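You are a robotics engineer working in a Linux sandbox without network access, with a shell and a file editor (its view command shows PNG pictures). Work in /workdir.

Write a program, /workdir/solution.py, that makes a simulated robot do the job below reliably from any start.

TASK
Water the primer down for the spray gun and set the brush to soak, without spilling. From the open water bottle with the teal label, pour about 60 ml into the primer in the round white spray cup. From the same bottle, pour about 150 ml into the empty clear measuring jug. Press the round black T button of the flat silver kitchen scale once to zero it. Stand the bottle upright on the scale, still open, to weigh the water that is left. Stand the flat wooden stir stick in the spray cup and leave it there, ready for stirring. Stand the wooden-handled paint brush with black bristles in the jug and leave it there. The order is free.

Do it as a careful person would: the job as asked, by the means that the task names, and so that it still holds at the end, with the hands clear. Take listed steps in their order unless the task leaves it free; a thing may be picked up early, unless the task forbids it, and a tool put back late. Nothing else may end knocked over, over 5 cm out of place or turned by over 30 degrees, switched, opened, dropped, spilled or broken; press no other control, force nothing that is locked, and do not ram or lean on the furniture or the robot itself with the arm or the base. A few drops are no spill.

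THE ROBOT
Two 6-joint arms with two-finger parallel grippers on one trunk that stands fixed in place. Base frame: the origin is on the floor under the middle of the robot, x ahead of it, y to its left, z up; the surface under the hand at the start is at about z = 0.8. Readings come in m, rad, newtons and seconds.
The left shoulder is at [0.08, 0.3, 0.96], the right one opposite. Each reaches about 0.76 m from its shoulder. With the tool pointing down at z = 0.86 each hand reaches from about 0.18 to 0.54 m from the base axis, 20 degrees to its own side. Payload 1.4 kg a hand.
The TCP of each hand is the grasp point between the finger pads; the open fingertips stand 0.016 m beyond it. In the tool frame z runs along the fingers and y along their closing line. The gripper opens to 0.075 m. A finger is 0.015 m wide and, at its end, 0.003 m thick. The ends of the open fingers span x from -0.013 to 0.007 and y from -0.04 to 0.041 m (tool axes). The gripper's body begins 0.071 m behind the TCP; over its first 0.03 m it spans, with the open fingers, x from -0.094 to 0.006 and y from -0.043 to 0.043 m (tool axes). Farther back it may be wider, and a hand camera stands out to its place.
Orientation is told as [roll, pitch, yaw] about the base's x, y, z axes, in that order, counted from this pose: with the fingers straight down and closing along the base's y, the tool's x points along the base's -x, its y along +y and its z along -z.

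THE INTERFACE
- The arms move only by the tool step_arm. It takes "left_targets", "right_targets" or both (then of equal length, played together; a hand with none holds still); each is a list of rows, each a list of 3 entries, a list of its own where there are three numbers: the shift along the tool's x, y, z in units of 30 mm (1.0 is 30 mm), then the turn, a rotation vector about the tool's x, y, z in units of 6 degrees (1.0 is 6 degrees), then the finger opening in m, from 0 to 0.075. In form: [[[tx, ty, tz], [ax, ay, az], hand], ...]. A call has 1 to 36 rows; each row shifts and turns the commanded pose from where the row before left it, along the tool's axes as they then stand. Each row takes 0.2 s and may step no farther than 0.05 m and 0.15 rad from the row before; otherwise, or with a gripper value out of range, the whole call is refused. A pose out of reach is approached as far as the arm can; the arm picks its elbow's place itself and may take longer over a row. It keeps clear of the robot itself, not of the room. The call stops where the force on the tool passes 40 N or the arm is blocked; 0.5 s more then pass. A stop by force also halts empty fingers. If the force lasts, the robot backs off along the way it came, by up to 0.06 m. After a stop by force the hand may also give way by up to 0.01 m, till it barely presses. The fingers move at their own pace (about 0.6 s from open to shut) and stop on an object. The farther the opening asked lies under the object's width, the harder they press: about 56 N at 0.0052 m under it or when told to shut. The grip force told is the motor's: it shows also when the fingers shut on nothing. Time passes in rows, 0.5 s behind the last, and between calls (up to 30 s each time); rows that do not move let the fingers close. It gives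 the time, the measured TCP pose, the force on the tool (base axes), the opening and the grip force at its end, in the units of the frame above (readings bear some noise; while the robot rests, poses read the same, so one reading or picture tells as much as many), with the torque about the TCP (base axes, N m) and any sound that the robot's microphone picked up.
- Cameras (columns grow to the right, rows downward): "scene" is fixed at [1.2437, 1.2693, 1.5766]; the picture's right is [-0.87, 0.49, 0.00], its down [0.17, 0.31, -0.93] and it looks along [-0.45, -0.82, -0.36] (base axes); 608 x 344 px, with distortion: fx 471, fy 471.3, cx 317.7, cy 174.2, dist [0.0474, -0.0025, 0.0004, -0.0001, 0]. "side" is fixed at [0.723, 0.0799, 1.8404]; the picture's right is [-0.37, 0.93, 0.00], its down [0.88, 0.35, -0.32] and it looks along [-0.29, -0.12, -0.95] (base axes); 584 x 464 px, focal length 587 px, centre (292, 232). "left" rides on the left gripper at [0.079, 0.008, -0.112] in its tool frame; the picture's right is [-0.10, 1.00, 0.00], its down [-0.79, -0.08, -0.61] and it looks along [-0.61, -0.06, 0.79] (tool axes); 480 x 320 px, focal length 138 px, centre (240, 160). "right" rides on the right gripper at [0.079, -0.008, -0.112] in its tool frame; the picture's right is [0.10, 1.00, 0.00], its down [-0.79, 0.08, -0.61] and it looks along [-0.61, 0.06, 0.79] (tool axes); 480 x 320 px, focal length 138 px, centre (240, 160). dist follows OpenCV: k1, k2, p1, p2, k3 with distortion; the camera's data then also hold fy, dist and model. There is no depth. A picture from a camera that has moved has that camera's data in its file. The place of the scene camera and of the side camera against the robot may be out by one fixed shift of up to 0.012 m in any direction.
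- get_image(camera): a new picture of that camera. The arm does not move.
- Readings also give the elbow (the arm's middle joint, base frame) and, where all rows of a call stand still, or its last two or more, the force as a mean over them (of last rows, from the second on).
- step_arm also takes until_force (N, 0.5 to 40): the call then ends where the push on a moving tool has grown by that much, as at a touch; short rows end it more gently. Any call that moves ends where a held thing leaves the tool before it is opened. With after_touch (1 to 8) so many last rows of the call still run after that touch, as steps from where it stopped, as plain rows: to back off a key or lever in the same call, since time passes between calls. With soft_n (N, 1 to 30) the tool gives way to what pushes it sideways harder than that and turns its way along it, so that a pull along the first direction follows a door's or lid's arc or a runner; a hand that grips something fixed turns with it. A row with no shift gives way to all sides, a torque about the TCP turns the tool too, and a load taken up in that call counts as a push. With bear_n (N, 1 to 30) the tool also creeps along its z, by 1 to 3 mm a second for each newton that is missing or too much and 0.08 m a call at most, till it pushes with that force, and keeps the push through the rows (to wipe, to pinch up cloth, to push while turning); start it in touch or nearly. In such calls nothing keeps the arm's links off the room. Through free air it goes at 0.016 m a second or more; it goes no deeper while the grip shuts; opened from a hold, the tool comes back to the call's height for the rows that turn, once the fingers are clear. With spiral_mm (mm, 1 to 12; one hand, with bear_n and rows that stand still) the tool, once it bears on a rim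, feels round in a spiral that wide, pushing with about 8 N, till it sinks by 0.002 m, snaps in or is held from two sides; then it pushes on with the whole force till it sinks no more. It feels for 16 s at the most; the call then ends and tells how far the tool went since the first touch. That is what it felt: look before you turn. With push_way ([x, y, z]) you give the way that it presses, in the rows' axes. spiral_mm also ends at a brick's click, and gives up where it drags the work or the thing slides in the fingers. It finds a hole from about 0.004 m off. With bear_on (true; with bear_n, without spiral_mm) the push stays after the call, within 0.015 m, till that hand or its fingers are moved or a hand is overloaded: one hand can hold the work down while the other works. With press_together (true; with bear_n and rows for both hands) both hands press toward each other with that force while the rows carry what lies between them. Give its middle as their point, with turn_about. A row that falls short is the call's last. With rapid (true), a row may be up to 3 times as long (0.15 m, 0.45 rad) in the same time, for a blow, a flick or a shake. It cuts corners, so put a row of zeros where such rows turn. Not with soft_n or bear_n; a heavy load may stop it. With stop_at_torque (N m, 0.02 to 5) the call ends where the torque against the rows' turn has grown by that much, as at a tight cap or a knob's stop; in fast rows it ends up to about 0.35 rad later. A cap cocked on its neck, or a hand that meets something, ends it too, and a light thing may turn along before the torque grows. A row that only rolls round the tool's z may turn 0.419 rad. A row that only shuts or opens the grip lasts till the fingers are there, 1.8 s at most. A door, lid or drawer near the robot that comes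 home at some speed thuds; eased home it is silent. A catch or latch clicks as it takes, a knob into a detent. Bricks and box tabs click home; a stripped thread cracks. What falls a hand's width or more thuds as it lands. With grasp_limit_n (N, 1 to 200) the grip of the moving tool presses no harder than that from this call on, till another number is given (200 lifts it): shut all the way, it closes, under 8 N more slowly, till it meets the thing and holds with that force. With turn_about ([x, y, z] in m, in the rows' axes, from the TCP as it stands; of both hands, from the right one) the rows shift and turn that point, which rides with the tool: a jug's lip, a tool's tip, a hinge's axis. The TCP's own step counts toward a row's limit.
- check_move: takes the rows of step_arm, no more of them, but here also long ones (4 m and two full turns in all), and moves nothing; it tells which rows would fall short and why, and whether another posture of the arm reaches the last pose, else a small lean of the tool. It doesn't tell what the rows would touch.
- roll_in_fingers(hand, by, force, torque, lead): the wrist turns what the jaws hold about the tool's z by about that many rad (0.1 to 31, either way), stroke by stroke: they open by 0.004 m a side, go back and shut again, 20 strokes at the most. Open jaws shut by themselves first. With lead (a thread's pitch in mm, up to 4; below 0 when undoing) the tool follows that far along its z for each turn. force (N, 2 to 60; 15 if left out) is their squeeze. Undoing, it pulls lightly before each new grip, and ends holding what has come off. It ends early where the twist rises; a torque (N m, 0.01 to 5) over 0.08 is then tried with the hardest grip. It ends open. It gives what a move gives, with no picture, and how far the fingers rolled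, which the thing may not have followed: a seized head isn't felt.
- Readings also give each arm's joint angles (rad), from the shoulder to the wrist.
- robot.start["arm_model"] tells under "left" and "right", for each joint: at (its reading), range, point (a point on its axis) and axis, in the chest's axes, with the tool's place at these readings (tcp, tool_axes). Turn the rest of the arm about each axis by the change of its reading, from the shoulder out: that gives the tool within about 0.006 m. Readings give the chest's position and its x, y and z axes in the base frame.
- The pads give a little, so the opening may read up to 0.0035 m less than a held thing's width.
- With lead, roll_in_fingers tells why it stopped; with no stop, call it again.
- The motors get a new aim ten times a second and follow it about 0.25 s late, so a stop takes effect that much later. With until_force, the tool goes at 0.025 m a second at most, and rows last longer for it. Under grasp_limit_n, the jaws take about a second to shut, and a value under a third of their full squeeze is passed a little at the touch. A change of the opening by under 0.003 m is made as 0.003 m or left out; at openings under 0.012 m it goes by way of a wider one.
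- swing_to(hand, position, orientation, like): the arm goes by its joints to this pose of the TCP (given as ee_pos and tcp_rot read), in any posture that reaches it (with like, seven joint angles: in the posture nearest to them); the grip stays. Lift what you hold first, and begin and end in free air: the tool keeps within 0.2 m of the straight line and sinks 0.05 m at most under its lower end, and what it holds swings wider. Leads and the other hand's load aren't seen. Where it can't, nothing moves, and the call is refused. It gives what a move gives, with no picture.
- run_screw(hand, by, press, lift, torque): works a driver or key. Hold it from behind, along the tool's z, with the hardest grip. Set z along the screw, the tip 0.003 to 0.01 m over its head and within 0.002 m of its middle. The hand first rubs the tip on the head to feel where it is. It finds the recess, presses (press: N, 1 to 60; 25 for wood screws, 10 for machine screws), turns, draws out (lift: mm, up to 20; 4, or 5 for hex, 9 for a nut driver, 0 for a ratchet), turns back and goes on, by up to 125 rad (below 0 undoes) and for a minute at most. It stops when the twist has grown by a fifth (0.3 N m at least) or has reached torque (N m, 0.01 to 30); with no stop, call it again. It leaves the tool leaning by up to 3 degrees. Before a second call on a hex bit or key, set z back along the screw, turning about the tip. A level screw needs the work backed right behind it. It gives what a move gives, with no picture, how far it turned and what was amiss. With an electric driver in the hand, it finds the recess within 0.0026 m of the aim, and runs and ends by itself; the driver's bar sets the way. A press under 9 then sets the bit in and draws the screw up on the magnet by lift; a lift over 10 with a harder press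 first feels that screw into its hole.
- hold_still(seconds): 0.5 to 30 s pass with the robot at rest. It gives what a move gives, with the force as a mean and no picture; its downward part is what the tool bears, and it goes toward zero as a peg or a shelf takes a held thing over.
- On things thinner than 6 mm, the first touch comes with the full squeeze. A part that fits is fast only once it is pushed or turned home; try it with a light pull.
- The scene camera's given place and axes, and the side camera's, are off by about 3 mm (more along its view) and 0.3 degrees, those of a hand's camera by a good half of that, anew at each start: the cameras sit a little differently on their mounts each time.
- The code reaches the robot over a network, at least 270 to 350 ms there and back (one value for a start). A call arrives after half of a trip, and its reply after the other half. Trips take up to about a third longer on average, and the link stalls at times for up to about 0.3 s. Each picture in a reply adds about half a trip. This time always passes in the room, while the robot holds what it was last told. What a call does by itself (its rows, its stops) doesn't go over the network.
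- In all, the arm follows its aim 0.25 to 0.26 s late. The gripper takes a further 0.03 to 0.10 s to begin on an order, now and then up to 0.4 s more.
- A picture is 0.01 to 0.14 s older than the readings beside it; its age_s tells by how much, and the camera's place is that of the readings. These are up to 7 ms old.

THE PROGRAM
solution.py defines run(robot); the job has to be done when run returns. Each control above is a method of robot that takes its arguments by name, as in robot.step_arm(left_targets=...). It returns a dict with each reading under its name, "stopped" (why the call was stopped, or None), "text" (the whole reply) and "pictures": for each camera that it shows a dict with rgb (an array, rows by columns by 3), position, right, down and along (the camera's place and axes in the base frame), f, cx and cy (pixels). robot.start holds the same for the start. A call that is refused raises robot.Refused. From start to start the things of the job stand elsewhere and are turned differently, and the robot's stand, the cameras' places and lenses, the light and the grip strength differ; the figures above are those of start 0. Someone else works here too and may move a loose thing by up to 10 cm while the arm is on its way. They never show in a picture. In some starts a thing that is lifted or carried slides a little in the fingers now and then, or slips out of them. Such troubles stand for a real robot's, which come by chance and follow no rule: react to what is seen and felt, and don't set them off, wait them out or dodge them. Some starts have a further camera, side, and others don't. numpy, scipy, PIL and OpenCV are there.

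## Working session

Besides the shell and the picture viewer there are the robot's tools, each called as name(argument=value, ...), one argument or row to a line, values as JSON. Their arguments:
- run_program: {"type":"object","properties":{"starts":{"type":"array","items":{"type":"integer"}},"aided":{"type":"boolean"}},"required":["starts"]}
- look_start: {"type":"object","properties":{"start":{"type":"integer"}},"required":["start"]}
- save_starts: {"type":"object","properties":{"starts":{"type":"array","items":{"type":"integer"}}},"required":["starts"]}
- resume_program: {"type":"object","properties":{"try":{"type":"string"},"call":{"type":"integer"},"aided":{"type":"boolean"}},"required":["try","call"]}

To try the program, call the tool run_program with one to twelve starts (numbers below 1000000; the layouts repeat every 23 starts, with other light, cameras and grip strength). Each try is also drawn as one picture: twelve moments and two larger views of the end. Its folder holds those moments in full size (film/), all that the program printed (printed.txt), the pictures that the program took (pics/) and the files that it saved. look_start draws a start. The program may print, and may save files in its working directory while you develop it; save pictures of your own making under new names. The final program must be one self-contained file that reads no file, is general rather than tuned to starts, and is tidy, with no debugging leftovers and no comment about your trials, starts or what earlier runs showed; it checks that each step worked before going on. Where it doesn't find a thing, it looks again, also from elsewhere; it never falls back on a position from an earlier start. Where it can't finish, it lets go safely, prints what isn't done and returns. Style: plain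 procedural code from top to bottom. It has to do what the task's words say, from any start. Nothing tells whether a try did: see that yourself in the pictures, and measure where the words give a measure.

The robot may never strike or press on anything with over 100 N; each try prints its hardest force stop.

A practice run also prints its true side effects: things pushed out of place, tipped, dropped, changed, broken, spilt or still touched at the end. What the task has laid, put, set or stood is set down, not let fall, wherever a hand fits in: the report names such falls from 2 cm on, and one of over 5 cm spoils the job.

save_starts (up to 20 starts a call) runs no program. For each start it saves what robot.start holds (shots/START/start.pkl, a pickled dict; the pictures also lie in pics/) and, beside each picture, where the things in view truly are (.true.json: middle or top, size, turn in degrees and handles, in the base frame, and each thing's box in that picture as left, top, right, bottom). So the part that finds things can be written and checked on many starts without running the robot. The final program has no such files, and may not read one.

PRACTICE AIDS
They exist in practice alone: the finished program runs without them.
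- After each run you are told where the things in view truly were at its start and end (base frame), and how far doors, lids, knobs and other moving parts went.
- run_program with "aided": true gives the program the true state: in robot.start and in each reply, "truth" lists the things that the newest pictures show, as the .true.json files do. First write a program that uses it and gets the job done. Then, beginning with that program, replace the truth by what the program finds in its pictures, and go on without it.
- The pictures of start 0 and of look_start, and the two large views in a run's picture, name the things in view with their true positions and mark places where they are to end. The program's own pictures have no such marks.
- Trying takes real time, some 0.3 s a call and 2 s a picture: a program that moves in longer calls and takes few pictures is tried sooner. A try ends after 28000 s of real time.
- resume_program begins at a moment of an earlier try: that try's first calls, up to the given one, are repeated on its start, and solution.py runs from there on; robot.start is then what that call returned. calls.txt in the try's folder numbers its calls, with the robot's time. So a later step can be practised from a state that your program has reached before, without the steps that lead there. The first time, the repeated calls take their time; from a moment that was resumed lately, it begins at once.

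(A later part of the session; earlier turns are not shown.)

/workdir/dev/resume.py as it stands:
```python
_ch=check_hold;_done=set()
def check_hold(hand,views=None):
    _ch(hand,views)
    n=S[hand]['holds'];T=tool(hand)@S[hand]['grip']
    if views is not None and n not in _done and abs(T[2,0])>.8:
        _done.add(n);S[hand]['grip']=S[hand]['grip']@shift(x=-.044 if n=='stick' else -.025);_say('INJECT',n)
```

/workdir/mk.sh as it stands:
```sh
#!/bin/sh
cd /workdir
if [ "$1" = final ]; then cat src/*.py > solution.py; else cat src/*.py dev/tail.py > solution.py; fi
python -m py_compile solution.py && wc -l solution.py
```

```bash
cd /workdir && rm -f dev/resume.py dev/dry && ./mk.sh final && wc -l solution.py && awk 'length>120' solution.py | wc -l && python -m pyflakes solution.py; python -c "import ast;ast.parse(open('solution.py').read())" && ls dev tools runs | head -120; diff /tmp/final_v15.py solution.py
```

```text
1745 solution.py
1745 solution.py
0
dev:
__pycache__
cam.py
ctl.py
exp_dip.py
fresh.txt
kin.py
reg.py
resume_5511.txt
tail.py

runs:
003_start0
006_start3
007_start3
008_start1
008_start116
008_start24
008_start47
008_start70
008_start93
009_start11
010_start1
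011_start0
011_start1
012_start0
013_start0
014_start0
015_start0
016_start0
016_start13
017_start13
017_start14
017_start20
017_start21
017_start22
017_start6
018_start13
019_start13
020_start2
020_start4
020_start5
020_start7
020_start8
021_start8
022_start2301
022_start2306
022_start2307
022_start2308
022_start2309
022_start2310
022_start2313
022_start2318
023_start2313
024_start2313
025_start2313
026_start2313
027_start2313
028_start2313
029_start2313
030_start13
030_start2313
030_start36
030_start59
031_start13
031_start36
031_start59
032_start36
032_start59
033_start13
033_start36
033_start59
034_start13
034_start2313
034_start36
034_start59
035_start13
035_start2313
035_start36
036_start13
036_start2313
036_start36
037_start4600
037_start4602
037_start4603
037_start4604
037_start4605
037_start4611
037_start4612
037_start4613
037_start4614
037_start4615
037_start4616
037_start4636
038_start4613
038_start4636
038_start4659
038_start4682
038_start4705
039_start4613
039_start4636
039_start4659
039_start4682
039_start4705
039_start4728
040_start4601
040_start4606
040_start4607
040_start4608
040_start4609
040_start4610
040_start4615
040_start4617
040_start4619
040_start4620
040_start4621
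040_start4622
041_start4607
041_start4618
041_start4623
137a138,142
> def held_up(hand):
>     """How far the tool stays above its target, as when something bears it."""
>     return (tool(hand) - target(hand))[2, 3]
> 
> 
1090c1095
<     spread, least, slides = np.array([.007, .004, .005, .02, .04, .02]), HELD[name], (-.012, .012, -.036, .036)
---
>     spread, least, slides = np.array([.007, .004, .005, .02, .04, .02]), HELD[name], (.012, .036)
1103,1106c1108,1113
<     for slide in slides:
<         slid = pivot @ shift(x=slide) @ inv(pivot) @ known
<         rough = fit(views, name, slid, (.012, *spread[1:3], 0, .12, 0), pivot)[0]
<         other, better, _ = fit(views, name, rough, spread, pivot)
---
>     for slide in slides:  # a slide has to match clearly better than any shorter one
>         found = []
>         for slid in pivot @ shift(x=(-slide, slide)) @ inv(pivot) @ known:
>             rough = fit(views, name, slid, (.012, *spread[1:3], 0, .12, 0), pivot)[0]
>             found.append(fit(views, name, rough, spread, pivot))
>         other, better, _ = max(found, key=lambda result: result[1])
1108c1115,1116
<             pose, match = other, better
---
>             pose = other
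>         match = max(match, better)
1138c1146
<     """Press the T button till it clicks."""
---
>     """Press the T button till it clicks, and on till it is home."""
1154,1158c1162,1166
<     for height in (.025, .008):
<         sight(hand, "scale")
<         glide(hand, shift(z=height) @ touch(*way))
<     for depth in (.007, .012, .018):
<         glide(hand, shift(z=-depth) @ touch(*way), .004)
---
>     sight(hand, "scale")
>     glide(hand, shift(z=.025) @ touch(*way))
>     sight(hand, "scale")
>     for height in (.008, -.007, -.012, -.018):
>         glide(hand, shift(z=height) @ touch(*way), .004)
1160a1169
>             glide(hand, shift(z=-.004) @ target(hand), .004)
1331c1340
<     Nothing is poured from a bottle that has slid far in the fingers.
---
>     Nothing is poured from a bottle that has slid or swung far in the fingers.
1355a1365
>     grip = arm["grip"]
1357c1367
<     if held_at() > .11:
---
>     if held_at() > .11 or norm(untwist(inv(grip) @ arm["grip"])[3:]) > 8 * DEG:
1466c1476
<         if (tool(hand) - target(hand))[2, 3] > .004:
---
>         if held_up(hand) > .004:
1585,1586c1595,1597
<     way = plan(f"stand the {name}", lambda yaw, lean: stand_cost(hand, name, vessel, inv(arm["grip"]), yaw, lean),
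<                (-1.5, 1.5), LEANS[name])
---
> 
>     def cost(yaw, lean):
>         return stand_cost(hand, name, vessel, inv(arm["grip"]), yaw, lean)
1590a1602
>     way = plan(f"stand the {name}", cost, (-1.5, 1.5), LEANS[name])
1595a1608,1609
>     if cost(*way[:, None])[0] >= FORBIDDEN:
>         raise Trouble(f"the {name} has slid in the fingers")
1598c1612
<     if tool(hand)[2, 3] > target(hand)[2, 3] + .012:
---
>     if held_up(hand) > .012:
1600a1615,1616
>     if held_up(hand) > .012:  # it has met the floor early, and the hand would sink on letting go
>         glide(hand, shift(z=held_up(hand) - .004) @ target(hand))
1725c1741
<         if not (safe and attempt(step, 8)):
---
>         if not (safe and attempt(step, 12)):
python3.13: No module named pyflakes
```

```bash
cd /workdir && cp solution.py /tmp/final_v17.py && cp -r src /tmp/src_v17 && sed -n 1,60p solution.py && sed -n 1690,1745p solution.py
```

```text
"""Water the primer down, fill the jug, weigh the bottle, stand the stick and the brush.

The things are found by fitting their known outlines to the pictures. The kitchen scale
measures the pours: the bottle is weighed before and after each one, and topped up from below.
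Poses are 4 x 4 matrices in the base frame; a thing's own frame has its origin under its middle.
"""
import time

import cv2
import numpy as np
from scipy.ndimage import distance_transform_edt, gaussian_filter1d
from scipy.spatial.transform import Rotation

TABLE = 0.8
HANDS = ("left", "right")
DEG = np.pi / 180
UP = np.array([0, 0, 1.0])
S = {}  # what is known of the robot and the room during one run


class Trouble(Exception):
    """A step could not be done."""


# ---------------------------------------------------------------- poses

def stack(*parts):
    return np.stack(np.broadcast_arrays(*parts), -1).astype(float)


def shift(x=0.0, y=0.0, z=0.0):
    offset = stack(x, y, z)
    T = np.tile(np.eye(4), offset.shape[:-1] + (1, 1))
    T[..., :3, 3] = offset
    return T


def turn(x=0.0, y=0.0, z=0.0):
    vector = stack(x, y, z)
    T = np.tile(np.eye(4), vector.shape[:-1] + (1, 1))
    T[..., :3, :3] = Rotation.from_rotvec(vector.reshape(-1, 3)).as_matrix().reshape(vector.shape + (3,))
    return T


def twist(d):
    """The pose for three shifts and a rotation vector."""
    d = np.moveaxis(np.asarray(d, float), -1, 0)
    return shift(*d[:3]) @ turn(*d[3:])


def untwist(T):
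    return np.r_[T[:3, 3], Rotation.from_matrix(T[:3, :3]).as_rotvec()]


inv = np.linalg.inv


def norm(v):
    return np.linalg.norm(v, axis=-1)



def put_back():
    """Draw the hands clear, and set what they still hold down where it was taken from."""
    recover()
    for hand in HANDS:
        name = S[hand]["holds"]
        if name == "bottle":
            stand_bottle(lambda: S["things"]["bottle"][:3, 3])
        elif name:
            lay(hand, S["things"][name])
        if name:
            park(hand)


def attempt(step, times):
    """Do a step, starting afresh after each mishap; gives whether it was done."""
    for count in range(times):
        try:
            if count % 3:
                recover()
            elif count:  # it may be the hold that is bad
                put_back()
            step()
            return True
        except (Trouble, S["robot"].Refused) as trouble:
            print("Mishap:", trouble)
    return False


def look_over():
    """See that the bottle is still on the scale, and stand it there again if it is not."""
    survey(overview())
    need("scale")
    if not on_scale():
        weigh()
        park("left")


def run(robot):
    try:
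        begin(robot)
    except (Trouble, robot.Refused) as trouble:
        print("Nothing is done:", trouble)
        return
    steps = {"zeroing the scale": zero_scale, "pouring and weighing the water": share_water,
             "standing the stick in the cup": lambda: stand_in("stick", "cup"),
             "standing the brush in the jug": lambda: stand_in("brush", "jug"),
             "leaving the bottle on the scale": look_over}
    safe = True
    for what, step in steps.items():
        if not (safe and attempt(step, 12)):
            print("Not done:", what)
            attempt(put_back, 3)
            safe = all(name in S["things"] for name in ROUND)
    print(f"By the scale, the jug got {S['poured']['jug']} ml and the cup {S['poured']['cup']} ml.")
```

run_program(
  starts=[6027,6028,6029,6030,6031,6032,6033,6034,6035,6036,6037,6038],
)

```text
start 6027: the program ran to its end; ended at 718 s after 269 calls; force stops 0; side effects: none; picture: runs/067_start6027/film.png
truly, at the start (base frame, m): kitchen scale tare button middle [0.454, 0.225, 0.819], slid to -0.0 (shut 0.0, open 0.002); water bottle middle [0.723, 0.149, 0.9], turned 26.0 degrees; spray cup middle [0.577, 0.085, 0.86], turned 79.0 degrees; measuring jug middle [0.57, -0.125, 0.872], turned -90.0 degrees; kitchen scale pan top [0.558, 0.28, 0.818], turned -90.0 degrees; stir stick middle [0.388, 0.124, 0.802], turned 92.0 degrees; paint brush middle [0.419, -0.215, 0.808], turned -180.0 degrees; water bottle cap middle [0.41, 0.32, 0.805], turned -90.0 degrees; kitchen scale middle [0.54, 0.28, 0.809], turned -90.0 degrees
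truly, at the end (base frame, m): kitchen scale tare button middle [0.454, 0.225, 0.819], slid to -0.0 (shut 0.0, open 0.002); water bottle middle [0.56, 0.283, 0.918], turned 22.0 degrees; spray cup middle [0.577, 0.085, 0.86], turned 79.0 degrees; measuring jug middle [0.57, -0.124, 0.872], turned -90.0 degrees; kitchen scale pan top [0.558, 0.28, 0.818], turned -90.0 degrees; stir stick middle [0.609, 0.107, 0.932], turned -146.0 degrees; paint brush middle [0.596, -0.088, 0.908], turned -148.0 degrees; water bottle cap middle [0.41, 0.32, 0.805], turned -90.0 degrees; kitchen scale middle [0.54, 0.28, 0.809], turned -90.0 degrees
truly, parts that move: kitchen scale tare button slides from 0 (shut) to 2 (open) mm: -0 at the start, -0 to 2 on the way, -0 at the end
By the scale, the jug got 146 ml and the cup 57 ml.

start 6028: the program ran to its end; ended at 812 s after 297 calls; force stops 0; side effects: none; picture: runs/067_start6028/film.png
truly, at the start (base frame, m): kitchen scale tare button middle [0.404, 0.225, 0.819], slid to -0.0 (shut 0.0, open 0.002); water bottle middle [0.766, 0.191, 0.9], turned -144.0 degrees; spray cup middle [0.473, 0.073, 0.859], turned -71.0 degrees; measuring jug middle [0.56, -0.134, 0.873], turned 85.0 degrees; kitchen scale pan top [0.508, 0.28, 0.818], turned -90.0 degrees; stir stick middle [0.33, 0.058, 0.802], turned 93.0 degrees; paint brush middle [0.369, -0.215, 0.808], turned -180.0 degrees; water bottle cap middle [0.36, 0.32, 0.805], turned -90.0 degrees; kitchen scale middle [0.49, 0.28, 0.809], turned -90.0 degrees
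truly, at the end (base frame, m): kitchen scale tare button middle [0.404, 0.225, 0.819], slid to -0.0 (shut 0.0, open 0.002); water bottle middle [0.511, 0.288, 0.918], turned 179.0 degrees; spray cup middle [0.473, 0.073, 0.859], turned -70.0 degrees; measuring jug middle [0.562, -0.133, 0.873], turned 88.0 degrees; kitchen scale pan top [0.508, 0.28, 0.818], turned -90.0 degrees; stir stick middle [0.49, 0.033, 0.936], turned 114.0 degrees; paint brush middle [0.58, -0.14, 0.9], turned -155.0 degrees; water bottle cap middle [0.36, 0.32, 0.805], turned -90.0 degrees; kitchen scale middle [0.49, 0.28, 0.809], turned -90.0 degrees
truly, parts that move: kitchen scale tare button slides from 0 (shut) to 2 (open) mm: -0 at the start, -0 to 2 on the way, -0 at the end; primer can bail turns from 127 (shut) to 0 (open) degrees: 127 at the start, 127 to 127 on the way, 127 at the end
Mishap: no room to stand the stick
Mishap: no room to stand the stick
Mishap: no room to stand the stick
By the scale, the jug got 148 ml and the cup 63 ml.

start 6029: the program ran to its end; ended at 803 s after 296 calls; force stops 0; side effects: none; picture: runs/067_start6029/film.png
truly, at the start (base frame, m): kitchen scale tare button middle [0.404, 0.175, 0.819], slid to -0.0 (shut 0.0, open 0.002); water bottle middle [0.697, 0.063, 0.9], turned 111.0 degrees; spray cup middle [0.543, 0.034, 0.86], turned -18.0 degrees; measuring jug middle [0.568, -0.154, 0.873], turned 2.0 degrees; kitchen scale pan top [0.508, 0.23, 0.818], turned -90.0 degrees; stir stick middle [0.37, 0.03, 0.802], turned -90.0 degrees; paint brush middle [0.369, -0.265, 0.808], turned -180.0 degrees; water bottle cap middle [0.36, 0.27, 0.805], turned -90.0 degrees; kitchen scale middle [0.49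, 0.23, 0.809], turned -90.0 degrees
truly, at the end (base frame, m): kitchen scale tare button middle [0.404, 0.175, 0.819], slid to -0.0 (shut 0.0, open 0.002); water bottle middle [0.506, 0.23, 0.918], turned 101.0 degrees; spray cup middle [0.543, 0.034, 0.86], turned -18.0 degrees; measuring jug middle [0.569, -0.153, 0.873], turned 2.0 degrees; kitchen scale pan top [0.508, 0.23, 0.818], turned -90.0 degrees; stir stick middle [0.584, 0.052, 0.937], turned -160.0 degrees; paint brush middle [0.568, -0.139, 0.9], turned -133.0 degrees; water bottle cap middle [0.36, 0.27, 0.805], turned -90.0 degrees; kitchen scale middle [0.49, 0.23, 0.809], turned -90.0 degrees
truly, parts that move: kitchen scale tare button slides from 0 (shut) to 2 (open) mm: -0 at the start, -0 to 2 on the way, -0 at the end
By the scale, the jug got 146 ml and the cup 66 ml.

start 6030: the program ran to its end; ended at 807 s after 298 calls; force stops 0; side effects: none; picture: runs/067_start6030/film.png
truly, at the start (base frame, m): kitchen scale tare button middle [0.404, 0.175, 0.819], slid to -0.0 (shut 0.0, open 0.002); water bottle middle [0.701, 0.051, 0.9], turned -78.0 degrees; spray cup middle [0.539, 0.014, 0.86], turned -108.0 degrees; measuring jug middle [0.532, -0.161, 0.873], turned -179.0 degrees; kitchen scale pan top [0.508, 0.23, 0.818], turned -90.0 degrees; stir stick middle [0.396, -0.037, 0.802], turned 98.0 degrees; paint brush middle [0.369, -0.265, 0.808], turned -180.0 degrees; water bottle cap middle [0.36, 0.27, 0.805], turned -90.0 degrees; kitchen scale middle [0.49, 0.23, 0.809], turned -90.0 degrees
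truly, at the end (base frame, m): kitchen scale tare button middle [0.404, 0.175, 0.819], slid to -0.0 (shut 0.0, open 0.002); water bottle middle [0.512, 0.232, 0.918], turned 49.0 degrees; spray cup middle [0.539, 0.014, 0.86], turned -108.0 degrees; measuring jug middle [0.534, -0.161, 0.873], turned -178.0 degrees; kitchen scale pan top [0.508, 0.23, 0.818], turned -90.0 degrees; stir stick middle [0.581, 0.006, 0.935], turned 171.0 degrees; paint brush middle [0.559, -0.144, 0.9], turned -119.0 degrees; water bottle cap middle [0.36, 0.27, 0.805], turned -90.0 degrees; kitchen scale middle [0.49, 0.23, 0.809], turned -90.0 degrees
truly, parts that move: kitchen scale tare button slides from 0 (shut) to 2 (open) mm: -0 at the start, -0 to 2 on the way, -0 at the end
By the scale, the jug got 145 ml and the cup 61 ml.

start 6031: the program ran to its end; ended at 646 s after 241 calls; force stops 0; side effects: none; picture: runs/067_start6031/film.png
truly, at the start (base frame, m): kitchen scale tare button middle [0.454, 0.175, 0.819], slid to -0.0 (shut 0.0, open 0.002); water bottle middle [0.778, 0.157, 0.9], turned -77.0 degrees; spray cup middle [0.611, 0.016, 0.86], turned -119.0 degrees; measuring jug middle [0.57, -0.175, 0.872], turned -90.0 degrees; kitchen scale pan top [0.558, 0.23, 0.818], turned -90.0 degrees; stir stick middle [0.383, -0.032, 0.802], turned -86.0 degrees; paint brush middle [0.419, -0.265, 0.808], turned -180.0 degrees; water bottle cap middle [0.41, 0.27, 0.805], turned -90.0 degrees; kitchen scale middle [0.54, 0.23, 0.809], turned -90.0 degrees
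truly, at the end (base frame, m): kitchen scale tare button middle [0.454, 0.175, 0.819], slid to -0.0 (shut 0.0, open 0.002); water bottle middle [0.566, 0.232, 0.918], turned -27.0 degrees; spray cup middle [0.611, 0.016, 0.86], turned -119.0 degrees; measuring jug middle [0.57, -0.174, 0.872], turned -90.0 degrees; kitchen scale pan top [0.558, 0.23, 0.818], turned -90.0 degrees; stir stick middle [0.654, 0.009, 0.936], turned 170.0 degrees; paint brush middle [0.588, -0.148, 0.901], turned -138.0 degrees; water bottle cap middle [0.41, 0.27, 0.805], turned -90.0 degrees; kitchen scale middle [0.54, 0.23, 0.809], turned -90.0 degrees
truly, parts that move: kitchen scale tare button slides from 0 (shut) to 2 (open) mm: -0 at the start, -0 to 2 on the way, -0 at the end
By the scale, the jug got 142 ml and the cup 62 ml.

start 6032: the program ran to its end; ended at 879 s after 289 calls; force stops 0; side effects: none; picture: runs/067_start6032/film.png
truly, at the start (base frame, m): kitchen scale tare button middle [0.504, 0.225, 0.819], slid to -0.0 (shut 0.0, open 0.002); water bottle middle [0.75, 0.052, 0.9], turned -29.0 degrees; spray cup middle [0.585, 0.085, 0.859], turned 93.0 degrees; measuring jug middle [0.593, -0.089, 0.872], turned -161.0 degrees; kitchen scale pan top [0.608, 0.28, 0.818], turned -90.0 degrees; stir stick middle [0.47, 0.08, 0.802], turned -90.0 degrees; paint brush middle [0.469, -0.215, 0.808], turned -180.0 degrees; water bottle cap middle [0.46, 0.32, 0.805], turned -90.0 degrees; kitchen scale middle [0.59, 0.28, 0.809], turned -90.0 degrees
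truly, at the end (base frame, m): kitchen scale tare button middle [0.504, 0.225, 0.819], slid to -0.0 (shut 0.0, open 0.002); water bottle middle [0.75, 0.052, 0.9], turned -29.0 degrees; spray cup middle [0.585, 0.085, 0.859], turned 93.0 degrees; measuring jug middle [0.589, -0.093, 0.872], turned -167.0 degrees; kitchen scale pan top [0.608, 0.28, 0.818], turned -90.0 degrees; stir stick middle [0.618, 0.066, 0.931], turned 150.0 degrees; paint brush middle [0.619, -0.075, 0.9], turned -138.0 degrees; water bottle cap middle [0.46, 0.32, 0.805], turned -90.0 degrees; kitchen scale middle [0.59, 0.28, 0.809], turned -90.0 degrees
truly, parts that move: kitchen scale tare button slides from 0 (shut) to 2 (open) mm: -0 at the start, -0 to 2 on the way, -0 at the end
Mishap: the scale has been moved
Mishap: the scale has been moved
Mishap: the scale has been moved
Mishap: the scale has been moved
Mishap: the scale has been moved
Mishap: the scale has been moved
Mishap: the scale has been moved
Mishap: the scale has been moved
Mishap: the scale has been moved
Mishap: the scale has been moved
Mishap: the scale has been moved
Mishap: the scale has been moved
Mishap: the scale has been moved
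Not done: pouring and weighing the water
Mishap: the brush has slid in the fingers
Mishap: no room to stand the brush
Mishap: no room to stand the brush
Mishap: the brush has slid in the fingers
Mishap: no room to fetch the bottle
Mishap: no room to fetch the bottle
Mishap: no room to fetch the bottle
Mishap: no room to fetch the bottle
Mishap: no room to fetch the bottle
Mishap: no room to fetch the bottle
Mishap: no room to fetch the bottle
Mishap: no room to fetch the bottle
Mishap: no room to fetch the bottle
Mishap: no room to fetch the bottle
Mishap: no room to fetch the bottle
Mishap: no room to fetch the bottle
Not done: leaving the bottle on the scale
By the scale, the jug got 0 ml and the cup 0 ml.

start 6033: the program ran to its end; ended at 788 s after 293 calls; force stops 0; side effects: none; picture: runs/067_start6033/film.png
truly, at the start (base frame, m): kitchen scale tare button middle [0.354, 0.175, 0.819], slid to -0.0 (shut 0.0, open 0.002); water bottle middle [0.682, 0.081, 0.9], turned -138.0 degrees; spray cup middle [0.469, 0.045, 0.859], turned -4.0 degrees; measuring jug middle [0.462, -0.116, 0.872], turned 176.0 degrees; kitchen scale pan top [0.458, 0.23, 0.818], turned -90.0 degrees; stir stick middle [0.327, -0.027, 0.802], turned -89.0 degrees; paint brush middle [0.319, -0.265, 0.808], turned -180.0 degrees; kitchen scale middle [0.44, 0.23, 0.809], turned -90.0 degrees; water bottle cap middle [0.31, 0.27, 0.805], turned -90.0 degrees; paint can key middle [0.834, 0.271, 0.803], turned -51.0 degrees
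truly, at the end (base frame, m): kitchen scale tare button middle [0.354, 0.175, 0.819], slid to -0.0 (shut 0.0, open 0.002); water bottle middle [0.465, 0.233, 0.918], turned -39.0 degrees; spray cup middle [0.469, 0.045, 0.859], turned -4.0 degrees; measuring jug middle [0.462, -0.116, 0.872], turned 176.0 degrees; kitchen scale pan top [0.458, 0.23, 0.818], turned -90.0 degrees; stir stick middle [0.514, 0.044, 0.936], turned 179.0 degrees; paint brush middle [0.472, -0.095, 0.901], turned -91.0 degrees; water bottle cap middle [0.31, 0.27, 0.805], turned -90.0 degrees; kitchen scale middle [0.44, 0.23, 0.809], turned -90.0 degrees
truly, parts that move: kitchen scale tare button slides from 0 (shut) to 2 (open) mm: -0 at the start, -0 to 2 on the way, -0 at the end
By the scale, the jug got 152 ml and the cup 62 ml.

start 6034: the program ran to its end; ended at 768 s after 285 calls; force stops 0; side effects: none; picture: runs/067_start6034/film.png
truly, at the start (base frame, m): kitchen scale tare button middle [0.354, 0.075, 0.819], slid to -0.0 (shut 0.0, open 0.002); water bottle middle [0.688, 0.101, 0.9], turned 180.0 degrees; spray cup middle [0.466, -0.057, 0.859], turned -90.0 degrees; measuring jug middle [0.483, -0.216, 0.872], turned 5.0 degrees; kitchen scale pan top [0.458, 0.13, 0.818], turned -90.0 degrees; stir stick middle [0.277, -0.093, 0.802], turned -96.0 degrees; paint brush middle [0.319, -0.365, 0.808], turned -180.0 degrees; water bottle cap middle [0.31, 0.17, 0.805], turned -90.0 degrees; kitchen scale middle [0.44, 0.13, 0.809], turned -90.0 degrees
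truly, at the end (base frame, m): kitchen scale tare button middle [0.354, 0.075, 0.819], slid to -0.0 (shut 0.0, open 0.002); water bottle middle [0.462, 0.13, 0.917], turned -102.0 degrees; spray cup middle [0.466, -0.057, 0.859], turned -89.0 degrees; measuring jug middle [0.483, -0.216, 0.872], turned 5.0 degrees; kitchen scale pan top [0.458, 0.13, 0.818], turned -90.0 degrees; stir stick middle [0.51, -0.056, 0.936], turned -179.0 degrees; paint brush middle [0.468, -0.194, 0.901], turned -105.0 degrees; water bottle cap middle [0.31, 0.17, 0.805], turned -90.0 degrees; kitchen scale middle [0.44, 0.13, 0.809], turned -90.0 degrees
truly, parts that move: kitchen scale tare button slides from 0 (shut) to 2 (open) mm: -0 at the start, -0 to 2 on the way, -0 at the end
Mishap: the brush has slid in the fingers
By the scale, the jug got 143 ml and the cup 61 ml.

start 6035: the program ran to its end; ended at 930 s after 350 calls; force stops 0; side effects: water bottle was dropped, not set down; picture: runs/067_start6035/film.png
truly, at the start (base frame, m): kitchen scale tare button middle [0.404, 0.225, 0.819], slid to -0.0 (shut 0.0, open 0.002); water bottle middle [0.753, 0.195, 0.9], turned -165.0 degrees; spray cup middle [0.551, 0.07, 0.86], turned -41.0 degrees; measuring jug middle [0.52, -0.125, 0.872], turned -90.0 degrees; kitchen scale pan top [0.508, 0.28, 0.818], turned -90.0 degrees; stir stick middle [0.37, 0.08, 0.802], turned -90.0 degrees; paint brush middle [0.369, -0.215, 0.808], turned -180.0 degrees; water bottle cap middle [0.36, 0.32, 0.805], turned -90.0 degrees; kitchen scale middle [0.49, 0.28, 0.809], turned -90.0 degrees
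truly, at the end (base frame, m): kitchen scale tare button middle [0.404, 0.225, 0.819], slid to -0.0 (shut 0.0, open 0.002); water bottle middle [0.512, 0.284, 0.918], turned 136.0 degrees; spray cup middle [0.551, 0.07, 0.86], turned -41.0 degrees; measuring jug middle [0.52, -0.125, 0.872], turned -90.0 degrees; kitchen scale pan top [0.508, 0.28, 0.818], turned -90.0 degrees; stir stick middle [0.596, 0.069, 0.937], turned 177.0 degrees; paint brush middle [0.527, -0.088, 0.9], turned -118.0 degrees; water bottle cap middle [0.36, 0.32, 0.805], turned -90.0 degrees; kitchen scale middle [0.49, 0.28, 0.809], turned -90.0 degrees
truly, parts that move: kitchen scale tare button slides from 0 (shut) to 2 (open) mm: -0 at the start, -0 to 2 on the way, -0 at the end
Mishap: the arm was stopped: stopped in row 15 (left hand): the held thing left the tool; the commanded pose is now the measured one
Mishap: the arm was stopped: stopped in row 9 (right hand): the held thing left the tool; the commanded pose is now the measured one
By the scale, the jug got 148 ml and the cup 58 ml.

start 6036: the program ran to its end; ended at 710 s after 267 calls; force stops 0; side effects: none; picture: runs/067_start6036/film.png
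truly, at the start (base frame, m): kitchen scale tare button middle [0.354, 0.175, 0.819], slid to -0.0 (shut 0.0, open 0.002); water bottle middle [0.659, 0.017, 0.9], turned 136.0 degrees; spray cup middle [0.416, 0.049, 0.859], turned -166.0 degrees; measuring jug middle [0.47, -0.175, 0.872], turned -90.0 degrees; kitchen scale pan top [0.458, 0.23, 0.818], turned -90.0 degrees; stir stick middle [0.272, 0.062, 0.802], turned 96.0 degrees; paint brush middle [0.319, -0.265, 0.808], turned -180.0 degrees; kitchen scale middle [0.44, 0.23, 0.809], turned -90.0 degrees; water bottle cap middle [0.31, 0.27, 0.805], turned -90.0 degrees; paint can key middle [0.834, 0.271, 0.803], turned -51.0 degrees
truly, at the end (base frame, m): kitchen scale tare button middle [0.354, 0.175, 0.819], slid to -0.0 (shut 0.0, open 0.002); water bottle middle [0.462, 0.231, 0.918], turned -162.0 degrees; spray cup middle [0.416, 0.049, 0.859], turned -166.0 degrees; measuring jug middle [0.47, -0.175, 0.872], turned -90.0 degrees; kitchen scale pan top [0.458, 0.23, 0.818], turned -90.0 degrees; stir stick middle [0.46, 0.058, 0.936], turned -169.0 degrees; paint brush middle [0.466, -0.13, 0.901], turned -106.0 degrees; water bottle cap middle [0.31, 0.27, 0.805], turned -90.0 degrees; kitchen scale middle [0.44, 0.23, 0.809], turned -90.0 degrees
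truly, parts that move: kitchen scale tare button slides from 0 (shut) to 2 (open) mm: -0 at the start, -0 to 2 on the way, -0 at the end
By the scale, the jug got 147 ml and the cup 59 ml.

start 6037: the program ran to its end; ended at 728 s after 268 calls; force stops 0; side effects: none; picture: runs/067_start6037/film.png
truly, at the start (base frame, m): kitchen scale tare button middle [0.454, 0.225, 0.819], slid to -0.0 (shut 0.0, open 0.002); water bottle middle [0.727, 0.216, 0.9], turned -3.0 degrees; spray cup middle [0.557, 0.075, 0.859], turned 57.0 degrees; measuring jug middle [0.565, -0.114, 0.873], turned 179.0 degrees; kitchen scale pan top [0.558, 0.28, 0.818], turned -90.0 degrees; stir stick middle [0.386, 0.119, 0.802], turned -85.0 degrees; paint brush middle [0.419, -0.215, 0.808], turned -180.0 degrees; water bottle cap middle [0.41, 0.32, 0.805], turned -90.0 degrees; kitchen scale middle [0.54, 0.28, 0.809], turned -90.0 degrees
truly, at the end (base frame, m): kitchen scale tare button middle [0.454, 0.225, 0.819], slid to -0.0 (shut 0.0, open 0.002); water bottle middle [0.564, 0.28, 0.918], turned -50.0 degrees; spray cup middle [0.557, 0.075, 0.859], turned 57.0 degrees; measuring jug middle [0.566, -0.114, 0.873], turned 179.0 degrees; kitchen scale pan top [0.558, 0.28, 0.818], turned -90.0 degrees; stir stick middle [0.601, 0.073, 0.936], turned 178.0 degrees; paint brush middle [0.597, -0.103, 0.9], turned -148.0 degrees; water bottle cap middle [0.41, 0.32, 0.805], turned -90.0 degrees; kitchen scale middle [0.54, 0.28, 0.809], turned -90.0 degrees
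truly, parts that move: kitchen scale tare button slides from 0 (shut) to 2 (open) mm: -0 at the start, -0 to 2 on the way, -0 at the end
By the scale, the jug got 147 ml and the cup 61 ml.

start 6038: the program ran to its end; ended at 704 s after 271 calls; force stops 0; side effects: none; picture: runs/067_start6038/film.png
truly, at the start (base frame, m): kitchen scale tare button middle [0.404, 0.225, 0.819], slid to -0.0 (shut 0.0, open 0.002); water bottle middle [0.768, 0.149, 0.9], turned 100.0 degrees; spray cup middle [0.498, 0.09, 0.859], turned 22.0 degrees; measuring jug middle [0.574, -0.109, 0.873], turned 180.0 degrees; kitchen scale pan top [0.508, 0.28, 0.818], turned -90.0 degrees; stir stick middle [0.37, 0.08, 0.802], turned -90.0 degrees; paint brush middle [0.369, -0.215, 0.808], turned -180.0 degrees; water bottle cap middle [0.36, 0.32, 0.805], turned -90.0 degrees; kitchen scale middle [0.49, 0.28, 0.809], turned -90.0 degrees
truly, at the end (base frame, m): kitchen scale tare button middle [0.404, 0.225, 0.819], slid to -0.0 (shut 0.0, open 0.002); water bottle middle [0.511, 0.282, 0.918], turned 133.0 degrees; spray cup middle [0.498, 0.09, 0.859], turned 22.0 degrees; measuring jug middle [0.575, -0.109, 0.873], turned 180.0 degrees; kitchen scale pan top [0.508, 0.28, 0.818], turned -90.0 degrees; stir stick middle [0.522, 0.053, 0.936], turned 124.0 degrees; paint brush middle [0.61, -0.105, 0.9], turned -166.0 degrees; water bottle cap middle [0.36, 0.32, 0.805], turned -90.0 degrees; kitchen scale middle [0.49, 0.28, 0.809], turned -90.0 degrees
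truly, parts that move: kitchen scale tare button slides from 0 (shut) to 2 (open) mm: -0 at the start, -0 to 2 on the way, -0 at the end
By the scale, the jug got 148 ml and the cup 63 ml.
```

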